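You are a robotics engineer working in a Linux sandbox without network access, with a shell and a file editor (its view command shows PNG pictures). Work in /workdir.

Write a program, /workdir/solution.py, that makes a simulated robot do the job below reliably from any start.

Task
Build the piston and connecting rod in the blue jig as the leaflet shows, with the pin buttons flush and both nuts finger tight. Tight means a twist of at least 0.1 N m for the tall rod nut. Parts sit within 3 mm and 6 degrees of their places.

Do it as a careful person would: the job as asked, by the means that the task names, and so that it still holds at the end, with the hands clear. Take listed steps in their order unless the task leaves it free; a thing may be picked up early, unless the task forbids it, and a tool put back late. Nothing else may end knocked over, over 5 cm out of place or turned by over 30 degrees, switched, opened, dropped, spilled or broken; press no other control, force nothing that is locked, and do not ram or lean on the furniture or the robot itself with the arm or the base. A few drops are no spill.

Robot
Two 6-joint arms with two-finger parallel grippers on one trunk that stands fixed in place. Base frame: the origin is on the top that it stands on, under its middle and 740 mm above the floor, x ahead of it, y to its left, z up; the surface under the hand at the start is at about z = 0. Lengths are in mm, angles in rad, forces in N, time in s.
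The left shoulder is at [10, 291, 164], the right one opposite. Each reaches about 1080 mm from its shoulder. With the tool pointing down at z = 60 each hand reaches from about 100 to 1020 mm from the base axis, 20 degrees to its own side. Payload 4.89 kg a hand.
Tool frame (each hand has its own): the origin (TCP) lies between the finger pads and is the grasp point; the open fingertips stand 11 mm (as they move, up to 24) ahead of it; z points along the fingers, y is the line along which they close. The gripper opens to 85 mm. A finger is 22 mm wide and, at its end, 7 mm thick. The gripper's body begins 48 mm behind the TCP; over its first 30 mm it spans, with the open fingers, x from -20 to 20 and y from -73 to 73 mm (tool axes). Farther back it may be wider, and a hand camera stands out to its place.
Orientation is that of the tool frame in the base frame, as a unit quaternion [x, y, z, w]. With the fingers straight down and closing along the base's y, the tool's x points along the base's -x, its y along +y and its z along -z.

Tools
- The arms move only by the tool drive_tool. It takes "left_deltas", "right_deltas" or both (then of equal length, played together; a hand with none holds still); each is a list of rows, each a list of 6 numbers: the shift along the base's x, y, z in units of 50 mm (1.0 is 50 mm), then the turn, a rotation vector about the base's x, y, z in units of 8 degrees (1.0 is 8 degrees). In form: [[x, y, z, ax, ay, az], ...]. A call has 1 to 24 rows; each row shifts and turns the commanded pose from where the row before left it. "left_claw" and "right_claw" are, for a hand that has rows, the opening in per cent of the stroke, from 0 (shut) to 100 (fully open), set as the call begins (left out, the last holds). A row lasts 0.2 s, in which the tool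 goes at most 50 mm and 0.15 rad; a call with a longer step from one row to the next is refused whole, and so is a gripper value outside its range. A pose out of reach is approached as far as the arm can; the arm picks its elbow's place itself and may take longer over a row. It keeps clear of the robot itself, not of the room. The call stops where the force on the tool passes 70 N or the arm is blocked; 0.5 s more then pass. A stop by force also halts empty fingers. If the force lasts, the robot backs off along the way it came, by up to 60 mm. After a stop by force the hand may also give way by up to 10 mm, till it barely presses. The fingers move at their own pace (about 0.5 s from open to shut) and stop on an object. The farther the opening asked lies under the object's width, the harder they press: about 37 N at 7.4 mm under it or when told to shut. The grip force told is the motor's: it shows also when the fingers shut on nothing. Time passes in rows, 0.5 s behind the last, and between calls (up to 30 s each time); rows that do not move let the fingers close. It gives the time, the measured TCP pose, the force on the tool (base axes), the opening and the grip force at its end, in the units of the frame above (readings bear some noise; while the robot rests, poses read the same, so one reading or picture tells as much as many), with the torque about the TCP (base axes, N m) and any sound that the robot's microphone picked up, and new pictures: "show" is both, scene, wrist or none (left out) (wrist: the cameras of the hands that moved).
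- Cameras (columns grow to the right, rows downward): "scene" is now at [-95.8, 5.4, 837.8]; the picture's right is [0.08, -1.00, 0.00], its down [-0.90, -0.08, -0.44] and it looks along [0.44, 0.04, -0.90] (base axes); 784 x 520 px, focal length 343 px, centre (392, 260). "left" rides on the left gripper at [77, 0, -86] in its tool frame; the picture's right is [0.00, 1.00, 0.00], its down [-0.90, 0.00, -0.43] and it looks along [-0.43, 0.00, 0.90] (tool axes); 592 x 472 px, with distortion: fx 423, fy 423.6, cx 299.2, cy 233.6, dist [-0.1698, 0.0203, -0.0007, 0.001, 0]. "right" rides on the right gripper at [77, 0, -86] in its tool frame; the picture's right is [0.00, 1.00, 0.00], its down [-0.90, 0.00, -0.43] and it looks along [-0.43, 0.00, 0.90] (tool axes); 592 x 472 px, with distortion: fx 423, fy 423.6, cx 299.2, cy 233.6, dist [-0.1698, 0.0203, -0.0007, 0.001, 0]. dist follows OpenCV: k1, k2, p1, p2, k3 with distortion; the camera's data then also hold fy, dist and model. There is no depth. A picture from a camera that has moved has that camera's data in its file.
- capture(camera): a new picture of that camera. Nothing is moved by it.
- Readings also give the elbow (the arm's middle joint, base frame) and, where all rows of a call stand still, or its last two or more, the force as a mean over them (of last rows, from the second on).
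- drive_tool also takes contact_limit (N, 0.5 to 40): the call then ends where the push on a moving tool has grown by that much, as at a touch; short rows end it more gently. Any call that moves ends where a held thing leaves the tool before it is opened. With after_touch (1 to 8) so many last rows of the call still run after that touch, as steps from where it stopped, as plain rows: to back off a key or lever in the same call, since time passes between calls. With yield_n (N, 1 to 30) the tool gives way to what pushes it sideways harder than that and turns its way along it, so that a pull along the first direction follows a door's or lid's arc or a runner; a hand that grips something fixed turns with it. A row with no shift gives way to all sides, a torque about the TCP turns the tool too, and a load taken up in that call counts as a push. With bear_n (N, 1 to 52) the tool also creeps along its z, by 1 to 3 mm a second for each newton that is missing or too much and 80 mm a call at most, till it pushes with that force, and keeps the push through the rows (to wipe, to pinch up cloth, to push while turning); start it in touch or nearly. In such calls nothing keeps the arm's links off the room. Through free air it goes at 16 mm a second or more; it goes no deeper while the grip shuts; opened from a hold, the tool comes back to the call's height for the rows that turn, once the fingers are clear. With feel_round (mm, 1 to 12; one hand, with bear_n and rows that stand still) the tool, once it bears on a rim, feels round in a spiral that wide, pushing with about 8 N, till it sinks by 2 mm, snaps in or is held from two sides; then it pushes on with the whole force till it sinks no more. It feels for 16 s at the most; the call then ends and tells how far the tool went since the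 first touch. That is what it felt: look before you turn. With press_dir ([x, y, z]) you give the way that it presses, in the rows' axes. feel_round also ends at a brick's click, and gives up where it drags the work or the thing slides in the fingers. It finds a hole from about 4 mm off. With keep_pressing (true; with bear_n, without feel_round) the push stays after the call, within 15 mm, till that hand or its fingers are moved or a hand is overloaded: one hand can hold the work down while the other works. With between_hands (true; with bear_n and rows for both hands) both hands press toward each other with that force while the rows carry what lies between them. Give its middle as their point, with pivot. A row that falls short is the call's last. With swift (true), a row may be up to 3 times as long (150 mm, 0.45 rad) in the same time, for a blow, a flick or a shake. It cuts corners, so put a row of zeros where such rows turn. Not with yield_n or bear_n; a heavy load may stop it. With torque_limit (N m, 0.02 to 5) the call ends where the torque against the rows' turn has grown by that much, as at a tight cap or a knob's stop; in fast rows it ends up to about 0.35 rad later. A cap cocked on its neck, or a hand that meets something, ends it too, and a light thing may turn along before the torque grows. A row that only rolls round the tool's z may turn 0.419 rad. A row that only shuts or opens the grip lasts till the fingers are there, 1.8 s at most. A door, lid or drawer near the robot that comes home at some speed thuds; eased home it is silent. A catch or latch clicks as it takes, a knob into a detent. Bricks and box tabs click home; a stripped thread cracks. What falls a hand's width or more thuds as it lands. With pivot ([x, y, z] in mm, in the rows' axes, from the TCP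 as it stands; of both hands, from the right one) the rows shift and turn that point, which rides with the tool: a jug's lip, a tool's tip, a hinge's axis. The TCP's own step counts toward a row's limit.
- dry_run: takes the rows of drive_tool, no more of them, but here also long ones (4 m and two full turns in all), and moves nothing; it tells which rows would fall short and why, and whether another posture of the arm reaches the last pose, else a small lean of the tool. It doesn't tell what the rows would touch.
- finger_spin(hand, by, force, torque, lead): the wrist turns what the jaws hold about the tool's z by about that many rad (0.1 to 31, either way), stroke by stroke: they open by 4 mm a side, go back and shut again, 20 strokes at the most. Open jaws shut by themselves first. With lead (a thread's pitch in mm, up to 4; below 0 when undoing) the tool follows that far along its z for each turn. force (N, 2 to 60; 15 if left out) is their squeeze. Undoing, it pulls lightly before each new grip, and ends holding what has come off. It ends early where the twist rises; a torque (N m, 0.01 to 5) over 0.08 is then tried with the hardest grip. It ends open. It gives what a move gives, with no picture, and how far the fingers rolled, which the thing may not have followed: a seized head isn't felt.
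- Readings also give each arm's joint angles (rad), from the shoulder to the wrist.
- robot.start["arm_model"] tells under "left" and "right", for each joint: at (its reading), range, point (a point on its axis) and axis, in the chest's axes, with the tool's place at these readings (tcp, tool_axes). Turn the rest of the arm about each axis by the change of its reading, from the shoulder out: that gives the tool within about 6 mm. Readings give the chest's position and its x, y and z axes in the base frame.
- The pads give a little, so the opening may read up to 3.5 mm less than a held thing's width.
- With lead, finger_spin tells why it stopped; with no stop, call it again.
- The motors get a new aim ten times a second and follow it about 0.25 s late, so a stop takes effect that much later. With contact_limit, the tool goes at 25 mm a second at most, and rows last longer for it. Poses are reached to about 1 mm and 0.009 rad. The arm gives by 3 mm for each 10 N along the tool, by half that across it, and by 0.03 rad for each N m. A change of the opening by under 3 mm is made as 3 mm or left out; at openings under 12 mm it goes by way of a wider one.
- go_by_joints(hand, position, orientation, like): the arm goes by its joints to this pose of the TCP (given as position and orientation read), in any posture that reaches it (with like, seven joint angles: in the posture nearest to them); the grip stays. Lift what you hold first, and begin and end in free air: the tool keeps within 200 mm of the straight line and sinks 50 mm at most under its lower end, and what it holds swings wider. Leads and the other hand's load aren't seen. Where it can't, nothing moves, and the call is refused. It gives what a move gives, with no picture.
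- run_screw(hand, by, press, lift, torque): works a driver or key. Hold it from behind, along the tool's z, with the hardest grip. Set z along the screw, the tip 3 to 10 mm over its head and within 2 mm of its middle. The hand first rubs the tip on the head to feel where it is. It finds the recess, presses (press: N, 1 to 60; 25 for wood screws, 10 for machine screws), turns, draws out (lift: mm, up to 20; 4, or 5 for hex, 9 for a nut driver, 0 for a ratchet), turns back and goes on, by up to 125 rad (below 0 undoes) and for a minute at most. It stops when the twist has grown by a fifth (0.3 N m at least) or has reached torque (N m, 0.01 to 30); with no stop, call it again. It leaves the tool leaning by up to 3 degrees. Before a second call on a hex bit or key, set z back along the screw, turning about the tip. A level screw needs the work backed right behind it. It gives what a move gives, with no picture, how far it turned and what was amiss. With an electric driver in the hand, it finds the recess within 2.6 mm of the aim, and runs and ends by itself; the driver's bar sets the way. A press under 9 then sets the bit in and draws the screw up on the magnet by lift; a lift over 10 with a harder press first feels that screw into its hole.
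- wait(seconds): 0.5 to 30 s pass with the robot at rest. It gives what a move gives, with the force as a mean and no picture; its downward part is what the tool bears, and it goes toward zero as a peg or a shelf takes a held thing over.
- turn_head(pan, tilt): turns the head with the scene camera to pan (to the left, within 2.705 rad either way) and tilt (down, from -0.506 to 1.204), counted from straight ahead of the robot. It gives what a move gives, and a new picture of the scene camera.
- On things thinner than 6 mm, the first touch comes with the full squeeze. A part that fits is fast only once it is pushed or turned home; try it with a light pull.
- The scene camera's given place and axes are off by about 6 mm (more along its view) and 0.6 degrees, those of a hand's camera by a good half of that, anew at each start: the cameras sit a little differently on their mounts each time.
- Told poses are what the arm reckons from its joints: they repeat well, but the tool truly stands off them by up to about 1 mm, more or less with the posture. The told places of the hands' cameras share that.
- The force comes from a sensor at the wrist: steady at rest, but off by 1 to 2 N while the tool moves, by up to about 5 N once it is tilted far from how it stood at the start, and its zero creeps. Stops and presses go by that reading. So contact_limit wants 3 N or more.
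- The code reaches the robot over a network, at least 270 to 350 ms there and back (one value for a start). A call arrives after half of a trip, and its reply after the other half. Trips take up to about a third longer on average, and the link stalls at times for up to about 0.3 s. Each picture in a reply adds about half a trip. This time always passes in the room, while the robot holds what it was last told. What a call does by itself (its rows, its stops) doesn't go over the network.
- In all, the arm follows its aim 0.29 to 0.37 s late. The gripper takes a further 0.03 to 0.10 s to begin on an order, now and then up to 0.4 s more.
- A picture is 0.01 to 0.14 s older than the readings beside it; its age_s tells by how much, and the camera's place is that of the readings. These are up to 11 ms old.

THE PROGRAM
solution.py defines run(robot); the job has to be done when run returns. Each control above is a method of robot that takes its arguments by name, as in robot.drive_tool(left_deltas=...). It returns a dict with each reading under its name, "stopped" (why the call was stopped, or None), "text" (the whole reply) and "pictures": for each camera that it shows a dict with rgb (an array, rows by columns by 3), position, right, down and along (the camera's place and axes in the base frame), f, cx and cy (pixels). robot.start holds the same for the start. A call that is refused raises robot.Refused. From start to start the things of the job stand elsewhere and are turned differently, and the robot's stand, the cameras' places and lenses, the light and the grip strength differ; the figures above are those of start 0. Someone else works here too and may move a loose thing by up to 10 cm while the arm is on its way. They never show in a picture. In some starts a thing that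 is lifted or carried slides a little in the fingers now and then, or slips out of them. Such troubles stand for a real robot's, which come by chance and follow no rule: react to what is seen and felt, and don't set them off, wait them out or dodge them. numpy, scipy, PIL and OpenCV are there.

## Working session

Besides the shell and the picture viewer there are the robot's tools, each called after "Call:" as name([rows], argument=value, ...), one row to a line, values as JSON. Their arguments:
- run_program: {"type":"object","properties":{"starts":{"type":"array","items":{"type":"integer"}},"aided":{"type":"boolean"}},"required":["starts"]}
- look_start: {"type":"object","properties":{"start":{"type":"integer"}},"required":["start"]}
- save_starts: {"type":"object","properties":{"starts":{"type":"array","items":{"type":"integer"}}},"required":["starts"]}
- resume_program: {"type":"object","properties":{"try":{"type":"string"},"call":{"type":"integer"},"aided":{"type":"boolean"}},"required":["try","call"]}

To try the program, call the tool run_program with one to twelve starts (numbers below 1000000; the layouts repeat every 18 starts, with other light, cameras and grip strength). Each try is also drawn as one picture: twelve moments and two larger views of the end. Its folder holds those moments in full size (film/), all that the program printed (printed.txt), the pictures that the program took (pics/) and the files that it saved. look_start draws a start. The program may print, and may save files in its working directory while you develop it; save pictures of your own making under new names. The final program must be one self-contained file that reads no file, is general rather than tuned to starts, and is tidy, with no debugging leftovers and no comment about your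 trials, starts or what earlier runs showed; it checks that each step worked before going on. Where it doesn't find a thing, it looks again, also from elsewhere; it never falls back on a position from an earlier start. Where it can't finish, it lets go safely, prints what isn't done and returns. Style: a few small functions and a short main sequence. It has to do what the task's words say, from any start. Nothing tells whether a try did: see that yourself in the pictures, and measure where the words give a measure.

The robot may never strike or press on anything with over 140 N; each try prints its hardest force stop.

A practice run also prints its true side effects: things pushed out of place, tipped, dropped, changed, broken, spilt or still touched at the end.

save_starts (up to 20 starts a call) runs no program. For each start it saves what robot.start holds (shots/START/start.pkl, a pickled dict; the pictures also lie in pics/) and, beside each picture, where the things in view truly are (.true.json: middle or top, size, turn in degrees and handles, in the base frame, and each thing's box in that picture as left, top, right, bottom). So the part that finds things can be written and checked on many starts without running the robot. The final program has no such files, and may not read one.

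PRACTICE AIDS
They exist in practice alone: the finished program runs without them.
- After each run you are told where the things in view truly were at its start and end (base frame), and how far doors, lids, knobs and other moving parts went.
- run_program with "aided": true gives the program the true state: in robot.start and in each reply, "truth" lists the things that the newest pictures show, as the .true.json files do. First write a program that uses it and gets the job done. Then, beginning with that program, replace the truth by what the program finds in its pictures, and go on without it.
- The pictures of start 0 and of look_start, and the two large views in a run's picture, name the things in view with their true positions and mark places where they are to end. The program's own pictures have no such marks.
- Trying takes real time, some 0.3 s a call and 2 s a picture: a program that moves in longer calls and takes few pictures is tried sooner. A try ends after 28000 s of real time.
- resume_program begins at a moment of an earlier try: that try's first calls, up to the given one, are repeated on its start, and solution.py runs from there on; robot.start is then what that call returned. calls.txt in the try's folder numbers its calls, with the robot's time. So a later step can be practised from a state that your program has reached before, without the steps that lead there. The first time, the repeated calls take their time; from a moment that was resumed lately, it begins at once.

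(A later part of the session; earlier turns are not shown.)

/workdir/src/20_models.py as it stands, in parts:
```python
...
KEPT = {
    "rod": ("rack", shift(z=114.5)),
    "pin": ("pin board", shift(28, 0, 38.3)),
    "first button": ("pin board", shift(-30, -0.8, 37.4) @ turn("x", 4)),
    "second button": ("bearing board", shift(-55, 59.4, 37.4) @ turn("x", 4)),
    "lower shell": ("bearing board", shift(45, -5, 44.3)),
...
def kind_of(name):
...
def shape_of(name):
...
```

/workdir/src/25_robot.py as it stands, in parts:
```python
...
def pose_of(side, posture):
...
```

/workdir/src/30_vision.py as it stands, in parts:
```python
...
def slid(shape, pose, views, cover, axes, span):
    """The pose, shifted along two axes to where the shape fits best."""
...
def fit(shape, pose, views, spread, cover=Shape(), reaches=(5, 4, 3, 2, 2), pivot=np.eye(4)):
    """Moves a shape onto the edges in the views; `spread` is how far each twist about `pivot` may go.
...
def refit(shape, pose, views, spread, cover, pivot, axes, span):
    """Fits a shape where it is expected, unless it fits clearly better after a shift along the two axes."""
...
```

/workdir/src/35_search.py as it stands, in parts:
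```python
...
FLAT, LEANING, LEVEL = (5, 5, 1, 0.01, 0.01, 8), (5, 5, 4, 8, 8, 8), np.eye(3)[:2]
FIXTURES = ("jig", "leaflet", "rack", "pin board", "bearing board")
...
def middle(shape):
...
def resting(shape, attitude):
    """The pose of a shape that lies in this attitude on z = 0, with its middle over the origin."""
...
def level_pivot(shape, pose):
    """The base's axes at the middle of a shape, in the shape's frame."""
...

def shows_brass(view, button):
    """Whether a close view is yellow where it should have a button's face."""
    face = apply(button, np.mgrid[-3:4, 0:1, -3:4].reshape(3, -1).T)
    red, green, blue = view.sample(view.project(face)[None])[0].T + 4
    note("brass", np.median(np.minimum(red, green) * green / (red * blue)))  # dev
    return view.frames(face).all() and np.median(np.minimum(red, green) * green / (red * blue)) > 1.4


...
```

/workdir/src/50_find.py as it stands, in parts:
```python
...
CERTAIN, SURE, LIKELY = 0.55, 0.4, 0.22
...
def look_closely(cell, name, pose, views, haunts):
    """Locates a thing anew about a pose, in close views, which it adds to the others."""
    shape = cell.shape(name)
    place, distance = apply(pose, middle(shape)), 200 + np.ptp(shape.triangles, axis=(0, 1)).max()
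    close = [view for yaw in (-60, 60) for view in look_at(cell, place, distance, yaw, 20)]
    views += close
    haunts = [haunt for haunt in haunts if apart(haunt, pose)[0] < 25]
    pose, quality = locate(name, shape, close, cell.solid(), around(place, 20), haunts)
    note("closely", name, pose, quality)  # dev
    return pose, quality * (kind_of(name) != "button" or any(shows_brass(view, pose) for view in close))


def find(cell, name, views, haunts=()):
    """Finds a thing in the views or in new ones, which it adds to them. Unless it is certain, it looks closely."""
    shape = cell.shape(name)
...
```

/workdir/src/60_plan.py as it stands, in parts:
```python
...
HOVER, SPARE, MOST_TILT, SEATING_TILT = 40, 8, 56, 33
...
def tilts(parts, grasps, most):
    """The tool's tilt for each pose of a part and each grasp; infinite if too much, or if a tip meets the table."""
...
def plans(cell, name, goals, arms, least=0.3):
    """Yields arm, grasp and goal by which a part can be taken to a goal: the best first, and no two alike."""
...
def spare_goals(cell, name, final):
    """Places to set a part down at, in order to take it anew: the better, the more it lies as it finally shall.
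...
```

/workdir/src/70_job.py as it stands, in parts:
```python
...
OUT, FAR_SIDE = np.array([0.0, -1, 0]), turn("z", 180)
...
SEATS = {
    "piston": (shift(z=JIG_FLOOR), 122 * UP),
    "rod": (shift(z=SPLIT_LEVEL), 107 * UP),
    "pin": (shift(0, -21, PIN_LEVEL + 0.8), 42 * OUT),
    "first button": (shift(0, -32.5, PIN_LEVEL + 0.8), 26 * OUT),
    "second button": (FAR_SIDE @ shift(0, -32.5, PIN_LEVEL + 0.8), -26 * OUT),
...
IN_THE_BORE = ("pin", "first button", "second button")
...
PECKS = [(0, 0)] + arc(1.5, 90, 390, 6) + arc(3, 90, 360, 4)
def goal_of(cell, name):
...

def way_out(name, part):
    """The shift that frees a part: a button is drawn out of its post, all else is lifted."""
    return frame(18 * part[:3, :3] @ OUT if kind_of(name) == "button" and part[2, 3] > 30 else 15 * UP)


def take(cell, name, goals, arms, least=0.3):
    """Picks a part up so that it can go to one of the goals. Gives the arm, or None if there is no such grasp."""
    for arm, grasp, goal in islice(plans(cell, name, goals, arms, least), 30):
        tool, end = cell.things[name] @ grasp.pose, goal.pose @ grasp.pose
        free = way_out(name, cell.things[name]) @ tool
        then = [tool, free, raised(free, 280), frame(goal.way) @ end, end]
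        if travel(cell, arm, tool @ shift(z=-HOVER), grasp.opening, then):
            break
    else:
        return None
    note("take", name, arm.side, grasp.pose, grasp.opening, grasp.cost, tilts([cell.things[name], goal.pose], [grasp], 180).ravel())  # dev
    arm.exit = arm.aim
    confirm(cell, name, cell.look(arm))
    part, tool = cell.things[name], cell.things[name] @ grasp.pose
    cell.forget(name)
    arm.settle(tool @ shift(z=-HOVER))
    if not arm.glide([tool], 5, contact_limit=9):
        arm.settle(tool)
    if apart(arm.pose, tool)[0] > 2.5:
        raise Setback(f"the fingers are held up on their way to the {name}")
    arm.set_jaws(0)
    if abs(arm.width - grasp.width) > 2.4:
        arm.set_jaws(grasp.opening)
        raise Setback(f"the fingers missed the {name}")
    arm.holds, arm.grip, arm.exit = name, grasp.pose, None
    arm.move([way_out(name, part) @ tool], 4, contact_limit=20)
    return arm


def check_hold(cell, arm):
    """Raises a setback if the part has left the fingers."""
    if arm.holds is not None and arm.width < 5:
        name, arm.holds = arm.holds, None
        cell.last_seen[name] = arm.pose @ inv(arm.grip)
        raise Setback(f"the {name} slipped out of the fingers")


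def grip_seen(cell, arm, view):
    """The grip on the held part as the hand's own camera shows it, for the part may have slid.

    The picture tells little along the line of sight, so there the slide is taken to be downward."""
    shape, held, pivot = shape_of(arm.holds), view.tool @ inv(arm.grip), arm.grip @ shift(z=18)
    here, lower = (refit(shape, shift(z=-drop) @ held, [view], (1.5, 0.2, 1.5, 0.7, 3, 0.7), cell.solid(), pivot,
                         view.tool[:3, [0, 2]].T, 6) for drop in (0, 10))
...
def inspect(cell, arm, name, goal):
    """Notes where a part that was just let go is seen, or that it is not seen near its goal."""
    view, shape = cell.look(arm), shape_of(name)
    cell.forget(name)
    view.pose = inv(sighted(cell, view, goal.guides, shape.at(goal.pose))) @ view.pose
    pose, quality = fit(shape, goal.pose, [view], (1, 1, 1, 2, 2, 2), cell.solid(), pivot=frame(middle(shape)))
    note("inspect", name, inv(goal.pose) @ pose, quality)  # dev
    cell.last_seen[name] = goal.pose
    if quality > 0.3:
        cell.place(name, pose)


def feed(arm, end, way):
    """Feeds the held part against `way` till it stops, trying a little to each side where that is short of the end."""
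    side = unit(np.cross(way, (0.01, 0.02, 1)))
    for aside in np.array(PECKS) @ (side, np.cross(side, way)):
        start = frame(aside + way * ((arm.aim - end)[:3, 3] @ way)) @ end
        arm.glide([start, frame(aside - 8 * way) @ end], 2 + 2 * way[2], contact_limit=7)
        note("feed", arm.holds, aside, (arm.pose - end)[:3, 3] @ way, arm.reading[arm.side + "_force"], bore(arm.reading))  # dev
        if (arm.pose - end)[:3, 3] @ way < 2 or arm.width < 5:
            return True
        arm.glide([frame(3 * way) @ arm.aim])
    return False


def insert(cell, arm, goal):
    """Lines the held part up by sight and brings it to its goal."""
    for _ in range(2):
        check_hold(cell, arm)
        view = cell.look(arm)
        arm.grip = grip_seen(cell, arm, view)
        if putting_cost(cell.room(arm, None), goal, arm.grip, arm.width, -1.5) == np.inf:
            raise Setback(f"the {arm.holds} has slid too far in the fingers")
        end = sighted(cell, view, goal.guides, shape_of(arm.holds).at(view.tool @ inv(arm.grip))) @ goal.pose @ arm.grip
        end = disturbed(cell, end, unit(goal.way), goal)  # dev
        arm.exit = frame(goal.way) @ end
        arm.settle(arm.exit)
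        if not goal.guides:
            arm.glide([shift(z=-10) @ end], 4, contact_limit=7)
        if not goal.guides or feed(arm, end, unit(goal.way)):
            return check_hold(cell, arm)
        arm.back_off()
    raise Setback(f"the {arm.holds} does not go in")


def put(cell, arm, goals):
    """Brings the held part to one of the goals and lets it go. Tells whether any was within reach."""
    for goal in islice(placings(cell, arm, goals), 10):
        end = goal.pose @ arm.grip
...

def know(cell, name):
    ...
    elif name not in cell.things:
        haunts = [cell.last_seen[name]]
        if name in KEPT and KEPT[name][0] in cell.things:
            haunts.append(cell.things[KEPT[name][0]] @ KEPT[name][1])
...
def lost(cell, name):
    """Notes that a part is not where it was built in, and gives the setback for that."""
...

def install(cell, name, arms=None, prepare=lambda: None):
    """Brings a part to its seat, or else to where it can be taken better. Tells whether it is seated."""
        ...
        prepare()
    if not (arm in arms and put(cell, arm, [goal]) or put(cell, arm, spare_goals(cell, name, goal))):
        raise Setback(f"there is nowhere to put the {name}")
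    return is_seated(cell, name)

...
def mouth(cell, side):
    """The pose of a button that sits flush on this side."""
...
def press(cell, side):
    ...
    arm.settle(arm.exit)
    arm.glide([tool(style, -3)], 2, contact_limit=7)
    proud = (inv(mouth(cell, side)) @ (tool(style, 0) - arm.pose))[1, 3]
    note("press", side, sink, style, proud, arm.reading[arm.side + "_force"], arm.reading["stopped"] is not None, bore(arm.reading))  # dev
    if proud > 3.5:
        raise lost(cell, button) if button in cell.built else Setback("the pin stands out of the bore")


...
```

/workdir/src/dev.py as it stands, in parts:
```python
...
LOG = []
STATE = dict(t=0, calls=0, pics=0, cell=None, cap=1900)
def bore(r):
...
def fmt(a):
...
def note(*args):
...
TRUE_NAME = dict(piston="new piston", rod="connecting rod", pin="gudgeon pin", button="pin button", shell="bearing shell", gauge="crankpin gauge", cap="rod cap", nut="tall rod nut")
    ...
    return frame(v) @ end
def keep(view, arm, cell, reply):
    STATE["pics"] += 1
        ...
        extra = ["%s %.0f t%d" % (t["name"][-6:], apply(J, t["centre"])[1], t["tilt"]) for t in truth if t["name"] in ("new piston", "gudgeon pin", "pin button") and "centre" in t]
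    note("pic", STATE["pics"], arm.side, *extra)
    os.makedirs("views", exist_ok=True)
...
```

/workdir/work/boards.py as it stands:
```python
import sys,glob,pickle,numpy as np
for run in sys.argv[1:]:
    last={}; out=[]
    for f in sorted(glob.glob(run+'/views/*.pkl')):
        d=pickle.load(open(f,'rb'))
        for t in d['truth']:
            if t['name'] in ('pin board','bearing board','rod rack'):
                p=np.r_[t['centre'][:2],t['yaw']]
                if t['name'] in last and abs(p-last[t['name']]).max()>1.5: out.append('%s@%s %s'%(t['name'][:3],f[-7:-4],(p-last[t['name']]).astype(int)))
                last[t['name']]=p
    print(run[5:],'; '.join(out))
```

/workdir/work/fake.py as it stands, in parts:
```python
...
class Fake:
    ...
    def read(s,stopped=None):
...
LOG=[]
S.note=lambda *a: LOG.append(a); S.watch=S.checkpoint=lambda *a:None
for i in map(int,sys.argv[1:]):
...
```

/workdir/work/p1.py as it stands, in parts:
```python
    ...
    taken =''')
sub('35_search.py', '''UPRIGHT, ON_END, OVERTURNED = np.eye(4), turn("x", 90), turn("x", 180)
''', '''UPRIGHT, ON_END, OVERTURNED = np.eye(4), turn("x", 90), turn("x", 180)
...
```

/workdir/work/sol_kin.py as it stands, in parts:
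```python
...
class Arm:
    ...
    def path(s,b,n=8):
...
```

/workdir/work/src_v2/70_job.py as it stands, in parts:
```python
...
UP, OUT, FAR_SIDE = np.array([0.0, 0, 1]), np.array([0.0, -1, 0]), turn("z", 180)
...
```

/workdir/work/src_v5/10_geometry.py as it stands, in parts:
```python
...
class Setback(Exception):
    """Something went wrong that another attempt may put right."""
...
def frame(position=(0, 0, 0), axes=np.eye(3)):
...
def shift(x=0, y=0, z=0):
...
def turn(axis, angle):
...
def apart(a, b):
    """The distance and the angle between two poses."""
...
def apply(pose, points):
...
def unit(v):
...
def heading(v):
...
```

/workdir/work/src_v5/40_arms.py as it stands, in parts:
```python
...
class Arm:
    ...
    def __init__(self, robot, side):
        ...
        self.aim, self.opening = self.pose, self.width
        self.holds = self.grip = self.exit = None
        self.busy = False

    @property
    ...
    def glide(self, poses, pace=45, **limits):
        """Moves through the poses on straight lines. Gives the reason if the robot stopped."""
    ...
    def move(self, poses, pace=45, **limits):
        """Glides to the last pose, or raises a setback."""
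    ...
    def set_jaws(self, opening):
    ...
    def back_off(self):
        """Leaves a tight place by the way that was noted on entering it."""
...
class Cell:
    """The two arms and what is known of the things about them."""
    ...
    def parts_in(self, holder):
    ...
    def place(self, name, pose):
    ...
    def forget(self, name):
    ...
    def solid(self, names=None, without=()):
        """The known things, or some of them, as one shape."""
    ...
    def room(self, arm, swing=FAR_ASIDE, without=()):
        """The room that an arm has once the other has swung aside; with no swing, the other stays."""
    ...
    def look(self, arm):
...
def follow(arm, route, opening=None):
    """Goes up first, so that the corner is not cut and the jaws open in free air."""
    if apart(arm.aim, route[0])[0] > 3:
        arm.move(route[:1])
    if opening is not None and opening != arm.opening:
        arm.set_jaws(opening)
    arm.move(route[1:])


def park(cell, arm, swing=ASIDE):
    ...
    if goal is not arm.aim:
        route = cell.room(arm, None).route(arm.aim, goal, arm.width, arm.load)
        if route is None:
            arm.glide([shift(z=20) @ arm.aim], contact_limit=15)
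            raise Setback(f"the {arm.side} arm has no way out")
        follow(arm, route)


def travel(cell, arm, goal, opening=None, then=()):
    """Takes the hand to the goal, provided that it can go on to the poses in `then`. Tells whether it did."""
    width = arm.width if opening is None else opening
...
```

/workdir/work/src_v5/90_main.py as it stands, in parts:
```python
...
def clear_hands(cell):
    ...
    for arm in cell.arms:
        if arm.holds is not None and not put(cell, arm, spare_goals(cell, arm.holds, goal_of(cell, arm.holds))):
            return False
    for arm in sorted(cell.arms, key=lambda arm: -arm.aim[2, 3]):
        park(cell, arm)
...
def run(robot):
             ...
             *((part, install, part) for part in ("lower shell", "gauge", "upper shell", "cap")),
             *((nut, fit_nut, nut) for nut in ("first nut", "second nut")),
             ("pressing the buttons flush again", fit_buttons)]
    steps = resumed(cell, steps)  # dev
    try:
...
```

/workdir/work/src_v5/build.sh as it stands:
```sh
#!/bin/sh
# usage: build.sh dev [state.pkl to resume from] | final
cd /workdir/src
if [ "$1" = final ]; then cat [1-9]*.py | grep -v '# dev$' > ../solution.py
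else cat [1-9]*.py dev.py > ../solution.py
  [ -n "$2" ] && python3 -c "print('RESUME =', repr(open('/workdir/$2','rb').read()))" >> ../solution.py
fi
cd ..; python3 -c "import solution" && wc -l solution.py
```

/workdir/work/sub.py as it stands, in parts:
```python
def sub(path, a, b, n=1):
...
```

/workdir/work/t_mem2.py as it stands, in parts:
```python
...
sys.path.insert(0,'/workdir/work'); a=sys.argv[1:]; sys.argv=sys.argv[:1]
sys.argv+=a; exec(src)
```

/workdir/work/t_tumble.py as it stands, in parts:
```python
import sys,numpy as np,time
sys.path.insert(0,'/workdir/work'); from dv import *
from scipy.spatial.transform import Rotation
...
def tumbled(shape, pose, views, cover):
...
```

```bash
cd /workdir; python3 work/boards.py $(ls -d runs/* | grep -E "/0(20|22|26)") 2>&1 | cut -c1-200; awk '$1>329 && $1<352' runs/026_start43/moves.txt | cut -c1-170; python3 - <<'EOF'
import re,glob
for run in sorted(glob.glob('/workdir/runs/02[026]_*')):
    log=open(run+'/log.txt').read().split('\n'); mv=open(run+'/moves.txt').read().split('\n')
    for i,l in enumerate(log):
        if ' take ' in l and 'button' in l and any('confirm' in x and 'board' in x for x in log[i:i+3]):
            t=float(l.split()[0])
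            m=[x for x in mv if x and float(x.split()[0])>t and "limit': 20" in x][0]
            k=mv.index(m)
            g=lambda s:(re.search(r'\[(.*?) \|',s)[1], re.search(r'F \((.*?)\)',s)[1])
            print(run[-11:],l.split()[2],l.split()[-2:],g(mv[k-1]),g(m))
EOF
```

```text
020_start19 
020_start20 pin@030 [ 1 -3  1]
020_start23 
020_start25 
020_start26 rod@040 [ 6 -2  0]
020_start30 
022_start19 pin@032 [-9 49  3]
022_start20 pin@024 [2 0 0]
022_start23 
022_start25 
022_start30 
022_start4 
026_start39 
026_start40 
026_start42 
026_start43 pin@026 [ 171 -422  -36]; rod@026 [ 0 -5 -4]
026_start45 
026_start47 
026_start48 pin@028 [-2 -1 -1]
026_start50 
026_start51 
 330.3 left n14 [275.4 356.1 89.5 | -87.1 -131.5 33.0] miss (-0.06 0.15 -0.46 0.23 0.20 -0.08) F (-0.20 -0.60 1.7) w 28.5   BORE pis -0.8 pin -0.8
 332.0 left n1 [275.3 355.0 89.8 | -87.2 -131.5 32.8] miss (-0.34 0.51 -0.30 0.31 0.12 0.07) F (-0.10 -0.60 1.8) w 28.5   BORE pis -0.8 pin -0.8
 333.1 left n1 [276.4 354.2 89.7 | -88.0 -131.1 33.3] miss (0.76 -0.29 -0.40 -0.23 0.08 -0.38) F (-0.40 -0.20 1.9) w 28.5   BORE pis -0.8 pin -0.8
 334.2 left n1 [275.3 354.2 90.6 | -87.4 -131.6 33.5] miss (-0.34 -0.29 0.50 -0.27 0.10 0.16) F (-0.40 -0.30 2.1) w 28.5   BORE pis -0.8 pin -0.8
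 336.8 left n9 [256.2 347.8 55.1 | -87.3 -131.8 32.7] miss (-0.36 -0.59 -0.38 0.24 -0.24 0.19) F (-0.50 -0.40 2.1) w 28.5 {'contact_limit': 9}  BORE pis -0.8 pin -0.8
 337.9 left n1 [256.4 347.8 55.2 | -87.3 -131.8 32.7] miss (-0.16 -0.59 -0.28 0.24 -0.24 0.19) F (-0.30 -0.30 2.0) w 28.5   BORE pis -0.8 pin -0.8
 339.0 left n1 [256.4 347.8 55.2 | -87.3 -131.8 32.7] miss (-0.16 -0.59 -0.28 0.24 -0.24 0.19) F (-0.30 -0.40 1.8) w 28.5   BORE pis -0.8 pin -0.8
 340.1 left n1 [256.7 348.9 55.2 | -87.9 -131.1 33.5] miss (0.14 0.51 -0.28 -0.33 0.14 -0.36) F (-0.30 -1.0 1.8) w 28.5   BORE pis -0.8 pin -0.8
 341.3 left n1 [256.7 348.9 55.3 | -87.8 -131.1 33.5] miss (0.07 0.25 -0.04 -0.08 0.19 -0.11) F (-0.20 -0.70 2.8) w 13.6   BORE pis -0.8 pin -0.8
 343.1 left n5 [249.8 364.6 55.0 | -87.3 -131.6 33.2] miss (1.1 0.04 0.78 0.00 0.05 0.16) F (0.50 -1.5 4.9) w 13.6 {'contact_limit': 20}  BORE pis -0.8 pin -0.8
 346.2 left n3 [248.4 365.3 170.5 | -87.4 -131.7 33.0] miss (-0.35 0.74 0.51 0.03 -0.10 0.16) F (-0.60 -0.60 0.30) w 13.6   BORE pis -0.8 pin -0.8
 351.6 left n22 [410.5 -81.9 54.1 | -115.7 -115.5 -21.8] miss (0.50 0.20 0.04 -0.14 0.02 -0.08) F (0.40 -0.20 0.30) w 14.1   BORE pis -0.8 pin -0.8
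020_start20 first ['(30.2', '0.00)'] ('243.0 -256.3 52.4', '-0.10 0.90 0.50') ('245.0 -273.6 50.6', '-0.40 0.90 0.00')
020_start20 second ['(4.0', '0.00)'] ('292.7 247.7 54.7', '0.70 0.60 0.10') ('296.1 265.7 52.8', '0.60 0.70 0.70')
020_start23 first ['(30.2', '0.00)'] ('246.1 348.8 52.5', '1.8 -0.10 1.2') ('238.1 364.7 50.8', '1.8 -0.50 0.20')
020_start23 second ['(30.2', '0.00)'] ('186.9 -231.7 52.0', '-1.8 -2.6 0.40') ('187.6 -250.1 50.9', '-1.4 -2.1 0.70')
020_start25 first ['(30.2', '0.00)'] ('252.7 349.8 52.6', '0.50 0.60 0.50') ('244.9 365.0 50.7', '1.1 0.30 0.10')
020_start25 second ['(4.0', '0.00)'] ('319.3 -205.7 55.2', '-0.80 -0.30 1.3') ('318.4 -223.9 55.1', '-0.90 0.10 0.70')
020_start26 first ['(4.0', '0.00)'] ('409.8 258.4 54.2', '-0.30 -0.40 -0.20') ('412.1 277.0 53.7', '0.60 -0.60 -0.70')
020_start26 second ['(4.0', '0.00)'] ('103.1 -155.4 54.9', '0.40 0.30 -0.10') ('105.0 -173.1 54.3', '-0.40 0.10 0.10')
020_start30 first ['(4.0', '0.00)'] ('240.9 256.9 54.5', '-0.20 0.40 1.3') ('240.9 267.3 53.5', '-0.70 0.90 0.70')
020_start30 second ['(30.2', '0.00)'] ('194.4 -253.3 52.5', '2.7 1.5 -0.40') ('194.2 -271.2 50.8', '1.8 2.0 -0.60')
022_start19 first ['(31.5', '29.0)'] ('159.6 -330.0 58.0', '-0.90 -1.1 -0.60') ('157.4 -337.9 57.8', '-0.40 0.10 -1.3')
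022_start19 second ['(4.0', '0.00)'] ('257.3 131.6 54.4', '0.20 -1.0 0.30') ('265.5 146.9 53.2', '-0.20 -0.90 0.00')
022_start20 first ['(30.2', '0.00)'] ('243.9 -255.0 52.6', '-0.20 1.0 0.00') ('245.6 -272.7 51.2', '-0.70 0.70 0.00')
022_start20 second ['(4.0', '0.00)'] ('293.1 247.9 54.7', '0.70 1.0 0.50') ('296.5 265.2 54.0', '0.70 0.90 0.00')
022_start23 first ['(30.2', '30.0)'] ('246.2 347.8 52.5', '1.5 0.30 1.8') ('237.3 364.0 50.5', '1.7 -0.40 0.20')
022_start23 second ['(30.2', '0.00)'] ('186.8 -232.4 52.5', '-2.1 -1.9 1.2') ('188.2 -249.6 51.1', '-2.2 -2.3 0.70')
022_start25 first ['(30.2', '30.0)'] ('252.8 350.1 52.6', '1.1 0.50 0.30') ('245.8 366.4 51.4', '1.1 0.00 0.20')
022_start25 second ['(4.0', '0.00)'] ('319.6 -206.1 55.2', '0.10 0.00 1.0') ('318.3 -224.5 53.6', '-0.60 0.70 0.50')
022_start30 first ['(4.0', '30.0)'] ('240.6 255.8 54.8', '-0.70 0.70 0.80') ('240.7 267.9 53.8', '0.10 0.20 0.20')
/022_start4 first ['(4.0', '30.0)'] ('309.6 286.9 49.5', '0.90 0.70 -0.30') ('306.9 304.9 48.1', '0.40 0.20 -0.30')
026_start39 first ['(3.5', '21.5)'] ('219.0 273.7 57.5', '0.50 -0.10 0.80') ('212.9 290.2 56.2', '0.20 -0.20 0.10')
026_start42 first ['(34.4', '36.5)'] ('207.4 281.1 55.7', '0.60 -1.6 -0.80') ('199.1 297.1 54.6', '0.30 -1.9 -1.2')
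026_start43 first ['(30.0', '21.5)'] ('256.7 348.9 55.3', '-0.20 -0.70 2.8') ('249.8 364.6 55.0', '0.50 -1.5 4.9')
026_start45 first ['(11.5', '7.5)'] ('319.2 332.4 55.3', '0.80 0.60 0.80') ('312.7 348.4 53.0', '0.10 0.00 -0.60')
026_start45 second ['(32.1', '7.5)'] ('260.3 -239.0 53.4', '-0.80 -0.90 1.5') ('259.4 -256.6 52.5', '-1.4 -1.1 0.30')
026_start47 first ['(32.1', '7.5)'] ('234.9 276.2 52.7', '-1.0 -0.40 0.70') ('233.4 294.0 51.2', '-1.3 -1.2 -0.10')
026_start47 second ['(11.5', '7.5)'] ('313.0 -249.5 55.9', '-0.60 -0.20 0.10') ('314.7 -268.1 54.1', '-0.50 0.20 -0.70')
026_start48 first ['(32.1', '7.5)'] ('249.4 257.8 52.5', '-1.5 0.80 1.5') ('248.8 275.8 52.1', '-1.7 0.00 1.0')
026_start50 first ['(11.5', '7.5)'] ('264.0 215.6 55.3', '-1.4 0.50 -0.20') ('264.1 232.1 53.7', '-0.30 0.40 0.80')
026_start50 second ['(32.1', '7.5)'] ('178.8 -197.2 53.2', '1.8 -3.7 2.1') ('185.8 -214.3 51.6', '0.30 -3.3 2.2')
026_start51 first ['(32.1', '7.5)'] ('310.2 330.3 52.5', '0.70 -0.90 1.0') ('303.0 346.8 51.4', '1.0 -1.1 1.6')
026_start51 second ['(32.1', '7.5)'] ('213.7 -231.9 52.8', '-0.60 0.80 0.80') ('218.0 -249.5 52.2', '-0.70 0.80 0.90')
```

```bash
cd /workdir; cat > work/p2.py <<'EOF'
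import sys; sys.path.insert(0,'/workdir/work')
from sub import sub
J='70_job.py'
sub(J, '''def way_out(name, part):
    """The shift that frees a part: a button is drawn out of its post, all else is lifted."""
    return frame(18 * part[:3, :3] @ OUT if kind_of(name) == "button" and part[2, 3] > 30 else 15 * UP)
''', '''def post_of(cell, name):
    """The board in whose post a button still sits, else None."""
    return KEPT[name][0] if kind_of(name) == "button" and name in cell.kept else None


def draw_out(cell, arm, board):
    """Draws the held button out of its post, with a wiggle if the light board is seen to come along."""
    name, start, shape = arm.holds, arm.aim, cell.shape(board)
    for wiggle in (0, 1):
        was = cell.things[board]
        arm.move([frame(was[:3, :3] @ (0, -2 * k, wiggle * (-1) ** k)) @ arm.aim for k in range(1, 10)], contact_limit=20)
        cover = cell.solid(without=[board] + cell.parts_in(board))
        cell.place(board, refit(shape, was, [cell.look(arm)], FLAT, cover, level_pivot(shape, was), LEVEL, 20)[0])
        note("draw out", inv(was) @ cell.things[board], arm.reading[arm.side + "_force"])  # dev
        if apart(was, cell.things[board])[0] < 6:
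            return
    arm.move([start], 4, contact_limit=20)
    arm.holds, arm.exit = None, start @ shift(z=-HOVER)
    cell.kept.append(name)
    cell.forget(board)
    raise Setback(f"the {name} sticks in its post")
''')
sub(J, '''    for arm, grasp, goal in islice(plans(cell, name, goals, arms, least), 30):
        tool, end = cell.things[name] @ grasp.pose, goal.pose @ grasp.pose
        free = way_out(name, cell.things[name]) @ tool
''', '''    board = post_of(cell, name)
    way_out = frame(18 * cell.things[board][:3, :3] @ OUT if board else 15 * UP)
    for arm, grasp, goal in islice(plans(cell, name, goals, arms, least), 30):
        tool, end = cell.things[name] @ grasp.pose, goal.pose @ grasp.pose
        free = way_out @ tool
''')
sub(J, '''    part, tool = cell.things[name], cell.things[name] @ grasp.pose
''', '''    tool = cell.things[name] @ grasp.pose
''')
sub(J, '''    arm.move([way_out(name, part) @ tool], 4, contact_limit=20)
''', '''    if board:
        draw_out(cell, arm, board)
    else:
        arm.move([way_out @ tool], 4, contact_limit=20)
''')
sub(J, '''    if quality > 0.3:
        cell.place(name, pose)
''', '''    if quality > (0.3 if goal.guides else 0.48):
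        cell.place(name, pose)
''')
sub(J, '''    """Feeds the held part against `way` till it stops, trying a little to each side where that is short of the end."""
    side = unit(np.cross(way, (0.01, 0.02, 1)))
    for aside in np.array(PECKS) @ (side, np.cross(side, way)):
''', '''    """Feeds the held part against `way` till it stops, and a little to each side where that is short of the end.

    The longer this takes, the more it lets pass: on a lead-in, the part slides the rest by itself."""
    side = unit(np.cross(way, (0.01, 0.02, 1)))
    for count, aside in enumerate(np.array(PECKS) @ (side, np.cross(side, way))):
''')
sub(J, '''@ way < 2 or arm.width < 5:''', '''@ way < 2.2 + 0.3 * count or arm.width < 5:''')
sub(J, '''    """Lines the held part up by sight and brings it to its goal."""''', '''    """Lines the held part up by sight and brings it to its goal. Tells whether it got there."""''')
sub(J, '''            return check_hold(cell, arm)
        arm.back_off()
    raise Setback(f"the {arm.holds} does not go in")
''', '''            check_hold(cell, arm)
            return True
        arm.back_off()
    note("does not go in")  # dev
    return False


def thread_pin(arm, other, way):
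    """Has the other hand push the pin over the stem of the held button, which else tips out when it is let go."""
    arm.glide([frame(way) @ arm.aim])
    other.glide([frame(4 * way) @ other.aim], 1.5, contact_limit=9)
    note("thread", arm.reading[arm.side + "_force"], other.reading[other.side + "_force"], bore(other.reading))  # dev
    other.glide([frame(-way) @ other.aim])
''')
sub(J, '''Tells whether any was within reach."""''', '''Tells whether it did."""''')
sub(J, '''    insert(cell, arm, goal)
    name, arm.holds''', '''    if not insert(cell, arm, goal):
        return False
    if goal.guides and cell.other(arm).busy:
        thread_pin(arm, cell.other(arm), unit(goal.way))
    name, arm.holds''')
sub(J, '''        haunts = [cell.last_seen[name]]
''', '''        haunts = [cell.last_seen[name]] + [goal_of(cell, name).pose] * (name not in IN_THE_BORE)
''')
sub(J, '''    if not (arm in arms and put(cell, arm, [goal]) or put(cell, arm, spare_goals(cell, name, goal))):
        raise Setback(f"there is nowhere to put the {name}")
''', '''    if not (arm in arms and put(cell, arm, [goal])):
        set_aside(cell, arm)
''')
sub(J, '''def install(cell''', '''def set_aside(cell, arm):
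    cell.other(arm).back_off()
    if not put(cell, arm, spare_goals(cell, arm.holds, goal_of(cell, arm.holds))):
        raise Setback(f"there is nowhere to put the {arm.holds}")


def install(cell''')
sub('90_main.py', '''        if arm.holds is not None and not put(cell, arm, spare_goals(cell, arm.holds, goal_of(cell, arm.holds))):
            return False
''', '''        if arm.holds is not None:
            set_aside(cell, arm)
''')
sub(J, '''    arm.glide([tool(style, -3)], 2, contact_limit=7)
    proud = (inv(mouth(cell, side)) @ (tool(style, 0) - arm.pose))[1, 3]
    note("press", side, sink, style, proud, arm.reading[arm.side + "_force"], arm.reading["stopped"] is not None, bore(arm.reading))  # dev
    if proud > 3.5:
        raise lost(cell, button) if button in cell.built else Setback("the pin stands out of the bore")
''', '''    for force in (7, 12, 18):
        arm.glide([tool(style, -3)], 2, contact_limit=force)
        proud = (inv(mouth(cell, side)) @ (tool(style, 0) - arm.pose))[1, 3]
        note("press", side, sink, style, proud, arm.reading[arm.side + "_force"], arm.reading["stopped"] is not None, bore(arm.reading))  # dev
        if proud < force / 3.5:
            return
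    raise Setback("something stands out of the bore")
''')
sub('90_main.py', '''             *((nut, fit_nut, nut) for nut in ("first nut", "second nut")),
             ("pressing the buttons flush again", fit_buttons)]
''', '''             ("first nut", fit_nut, "first nut"), ("pressing the shaken buttons back", fit_buttons),
             ("second nut", fit_nut, "second nut"), ("pressing the buttons flush", fit_buttons)]
''')
# tumbled
sub('35_search.py', '''def shows_brass(''', '''def tumbled(shape, place, views, cover):
    """The best fit of a shape about a place, in any attitude: what has fallen may lean on something."""
    pivot = frame(middle(shape))
    found = [(frame(place, axes) @ inv(pivot), 0) for axes in Rotation.create_group("I").as_matrix()]
    for count, reaches in ((60, (8, 6, 4, 3)), (10, (6, 5, 4, 3, 2, 2))):
        found = [fit(shape, slid(shape, pose, views, cover, LEVEL, 8), views, (5, 5, 5, 30, 30, 30), cover, reaches, pivot)
                 for pose, _ in found[:count]]
        found.sort(key=lambda result: -result[1])
    return found[0]


def shows_brass(''')
sub('50_find.py', '''    note("closely", name, pose, quality)  # dev
''', '''    note("closely", name, pose, quality)  # dev
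    if quality < CERTAIN and name not in FIXTURES and len(close) > 1:
        other, merit = tumbled(shape, apply(pose, middle(shape)) if quality > LIKELY else place, close, cell.solid())
        note("tumbled", other, merit)  # dev
        pose, quality = (other, merit - 0.12) if merit - 0.12 > quality else (pose, quality)
''')
# way back
sub('40_arms.py', '''        self.holds = self.grip = self.exit = None
''', '''        self.holds = self.grip = self.exit = None
        self.came_from = self.aim
''')
sub('40_arms.py', '''    if apart(arm.aim, route[0])[0] > 3:
''', '''    arm.came_from = route[0]
    if apart(arm.aim, route[0])[0] > 3:
''')
sub('40_arms.py', '''        route = cell.room(arm, None).route(arm.aim, goal, arm.width, arm.load)
        if route is None:
            arm.glide([shift(z=20) @ arm.aim], contact_limit=15)
            raise Setback(f"the {arm.side} arm has no way out")
        follow(arm, route)
''', '''        room = cell.room(arm, None)
        route = room.route(arm.aim, goal, arm.width, arm.load)
        if route is None:
            arm.glide([shift(z=20) @ arm.aim], contact_limit=15)
            follow(arm, room.route(arm.aim, arm.came_from, arm.width, arm.load) or [arm.aim] * 2)
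            raise Setback(f"the {arm.side} arm has no way out")
        follow(arm, route)
''')
EOF
python3 work/p2.py; src/build.sh dev; grep -n "def fit_button" -A22 src/70_job.py | head -40
```

```text
1995 solution.py
365:def fit_button(cell, side):
366-    """The pin slides freely, so one hand holds against it while the other fits the button."""
367-    if not install(cell, BUTTONS[side], [arm_beside(cell, side)], lambda: press(cell, -side)):
368-        return False
369-    press(cell, -side)
370-    press(cell, side)
371-    for arm in cell.arms:
372-        arm.back_off()
373-    for side, name in BUTTONS.items():
374-        if name in cell.built:
375-            cell.place(name, mouth(cell, side))
376-            if not button_seen(cell, side):
377-                raise lost(cell, name)
378-    return True
379-
380-
381:def fit_buttons(cell):
382-    """Fits the buttons that are missing; if none is, it presses both flush again."""
383-    missing = [side for side, name in BUTTONS.items() if name not in cell.built]
384-    return all(fit_button(cell, side) for side in missing or [1])
385-
386-
387-# ---------------------------------------------------------------- nuts
388-
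389-NUT_SEAT, TIP_LEVEL, NUT_OPENING, STROKE, TWIST = 171.7, 181.6, 17, 240, 0.17
390-
391-
392-def over(stud, yaw, level=TIP_LEVEL):
393-    """The tool's pose over a stud, with the fingertips at this level."""
394-    return frame((*stud[:2, 3], level), stud[:3, :3]) @ turn("z", yaw) @ DOWN @ shift(z=-tip_reach(13))
395-
396-
397-def roll(arm, stud, opening, start, end, levels):
398-    """Sets the jaws and rolls the hand about the stud, with the tips at one level before, two on the way, one after."""
399-    way = np.linspace((start, levels[1]), (end, levels[2]), 2 + int(abs(end - start) / 22))
400-    steps = [(start, levels[0])] * 2 + list(way) + [(end, levels[3])]
401-    return arm.drive([over(stud, *step) for step in steps], opening, **({} if opening else {"torque_limit": 0.3}))
402-
403-
```

```bash
cd /workdir; cat > work/p3.py <<'EOF'
import sys; sys.path.insert(0,'/workdir/work')
from sub import sub
sub('40_arms.py', '''        arm.set_jaws(opening)
    arm.move(route[1:])
''', '''        arm.set_jaws(opening)
    dropped(arm, route)  # dev
    arm.move(route[1:])
''')
sub('dev.py', '''def keep(view''', '''DROP = dict(names=[], count=1, todo=None)
def dropped(arm, route):
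    rng = np.random.default_rng(int(abs(arm.robot.start["left_position"][0] * 10 + arm.robot.start["right_position"][1] * 1000)) + STATE["pics"] * (DROP["todo"] is not None))
    if DROP["todo"] is None:
        DROP["todo"] = list(rng.permutation(DROP["names"])[:DROP["count"]])
    if arm.holds in DROP["todo"] and len(route) > 4:
        DROP["todo"].remove(arm.holds)
        arm.move(route[1:2 + int(rng.uniform(0, 0.8) * (len(route) - 3))])
        arm.set_jaws(arm.width + 12); arm.set_jaws(0)
        note("DROPPED", arm.holds, arm.pose)
        raise Setback("dropped on purpose")
def keep(view''')
sub('dev.py', 'cap=1900', 'cap=2000')
sub('dev.py', 'names=[], count=1', 'names=["lower shell", "gauge", "upper shell", "cap", "first nut", "second nut"], count=1')
sub('dev.py', '''    note("pic", STATE["pics"], arm.side, *extra)''', '''    if not arm.holds:
        extra += ["%s(%.0f %.0f %.0f t%d)" % (n[:1] + n.split()[-1], *t["centre"], t["tilt"]) for n in SEATS if n not in cell.things and n in cell.last_seen for t in truth
                  if t["name"] == TRUE_NAME[kind_of(n)] and "centre" in t and not any(kind_of(m) == kind_of(n) and norm(apply(p, middle(shape_of(m))) - t["centre"]) < 6 for m, p in cell.things.items() if m in SEATS)]
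    note("pic", STATE["pics"], arm.side, *extra)''')
sub('work/fake.py', "S.watch=S.checkpoint=lambda *a:None", "S.watch=S.checkpoint=S.dropped=lambda *a:None\nS.draw_out=lambda cell,arm,board: arm.move([S.frame(18*cell.things[board][:3,:3]@S.OUT)@arm.aim])")
EOF
python3 work/p3.py; src/build.sh dev; export OMP_NUM_THREADS=1 OPENBLAS_NUM_THREADS=1
cat > work/t_stand.py <<'EOF'
"""plans for a button standing on its head"""
import sys,pickle,time,numpy as np
sys.path.insert(0,'/workdir/work'); from dv import *
class R:
    class Refused(Exception): pass
v,d=get(sys.argv[1],int(sys.argv[2])); name=sys.argv[3]
from scipy.spatial.transform import Rotation
R.start={}
for k in S.SIDES:
    p=S.pose_of(k,(20,330,600,0,0,0)); R.start.update({k+'_position':p[:3,3],k+'_orientation':Rotation.from_matrix(p[:3,:3]).as_quat(),k+'_width':85})
cell=S.Cell(R); cell.things=d['things']; cell.kept=d['kept']; cell.built=d['built']
print(S.fmt(cell.things[name]))
from itertools import islice
for step in range(3):
    t=time.time(); goal=S.goal_of(cell,name)
    direct=list(islice(S.plans(cell,name,[goal],cell.arms),1)); print('direct',len(direct))
    if direct: break
    ps=list(islice(S.plans(cell,name,S.spare_goals(cell,name,goal),cell.arms),4))
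    for arm,grasp,g in ps: print(arm.side,S.fmt(grasp.pose),grasp.width,S.fmt(g.pose),'axis',g.pose[:3,1].round(2),S.tilts([cell.things[name],g.pose],[grasp],180).ravel().round(),'%.1fs'%(time.time()-t))
    g=ps[0][2].pose; a=g[:3,1]
    cell.things[name]=S.shift(*g[:2,3])@S.turn('z',S.heading(a)-90)@S.resting(S.shape_of(name),S.LYING_BUTTON)
EOF
python3 work/t_stand.py 026_start48 34 "first button" & python3 work/t_stand.py 026_start42 35 "first button" > /tmp/o2; wait; cat /tmp/o2
```

```text
2010 solution.py
[228.8 29.3 0.0 | 0.1 -127.2 -127.2]
direct 0
left [12.6 33.4 0.0 | 89.4 -11.8 -11.8] 7.7 [366.3 -136.5 6.2 | -8.1 -92.0 -39.0] axis [0.47 0.81 0.34] [15. 55.] 12.8s
left [12.6 33.4 0.0 | 89.4 -11.8 -11.8] 7.7 [342.5 290.0 6.2 | -58.6 -83.7 -83.7] axis [ 0.94 -0.    0.34] [15. 55.] 12.8s
left [13.8 29.4 7.9 | -73.2 -119.3 95.4] 7.7 [143.5 93.7 6.2 | -52.1 -55.8 -116.0] axis [ 0.81 -0.47  0.34] [45. 25.] 12.8s
left [13.8 29.4 7.9 | -73.2 -119.3 95.4] 7.7 [370.0 197.5 6.2 | 84.0 25.7 145.6] axis [-0.   -0.94  0.34] [45. 25.] 12.8s
direct 1
[299.8 69.5 0.2 | 90.0 1.9 -0.4]
direct 0
left [10.9 33.4 -6.3 | 83.3 11.8 -34.5] 7.7 [390.0 117.5 6.2 | 140.4 14.3 81.0] axis [-0.   -0.94  0.34] [16. 55.] 14.3s
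left [10.9 33.4 -6.3 | 83.3 11.8 -34.5] 7.7 [346.3 216.5 6.2 | 142.6 54.2 91.6] axis [ 0.47 -0.81  0.34] [16. 55.] 14.3s
left [13.8 29.4 -7.9 | 71.6 -11.8 -54.9] 7.7 [393.7 103.5 6.2 | 41.9 -110.3 -2.5] axis [-0.47  0.81  0.34] [46. 25.] 14.3s
left [13.8 29.4 -7.9 | 71.6 -11.8 -54.9] 7.7 [397.5 110.0 6.2 | 93.9 -76.6 34.2] axis [-0.94  0.    0.34] [46. 25.] 14.3s
direct 1
```

```bash
cd /workdir; rm -rf work/src_v6; cp -r src work/src_v6
```

```text
(no output)
```

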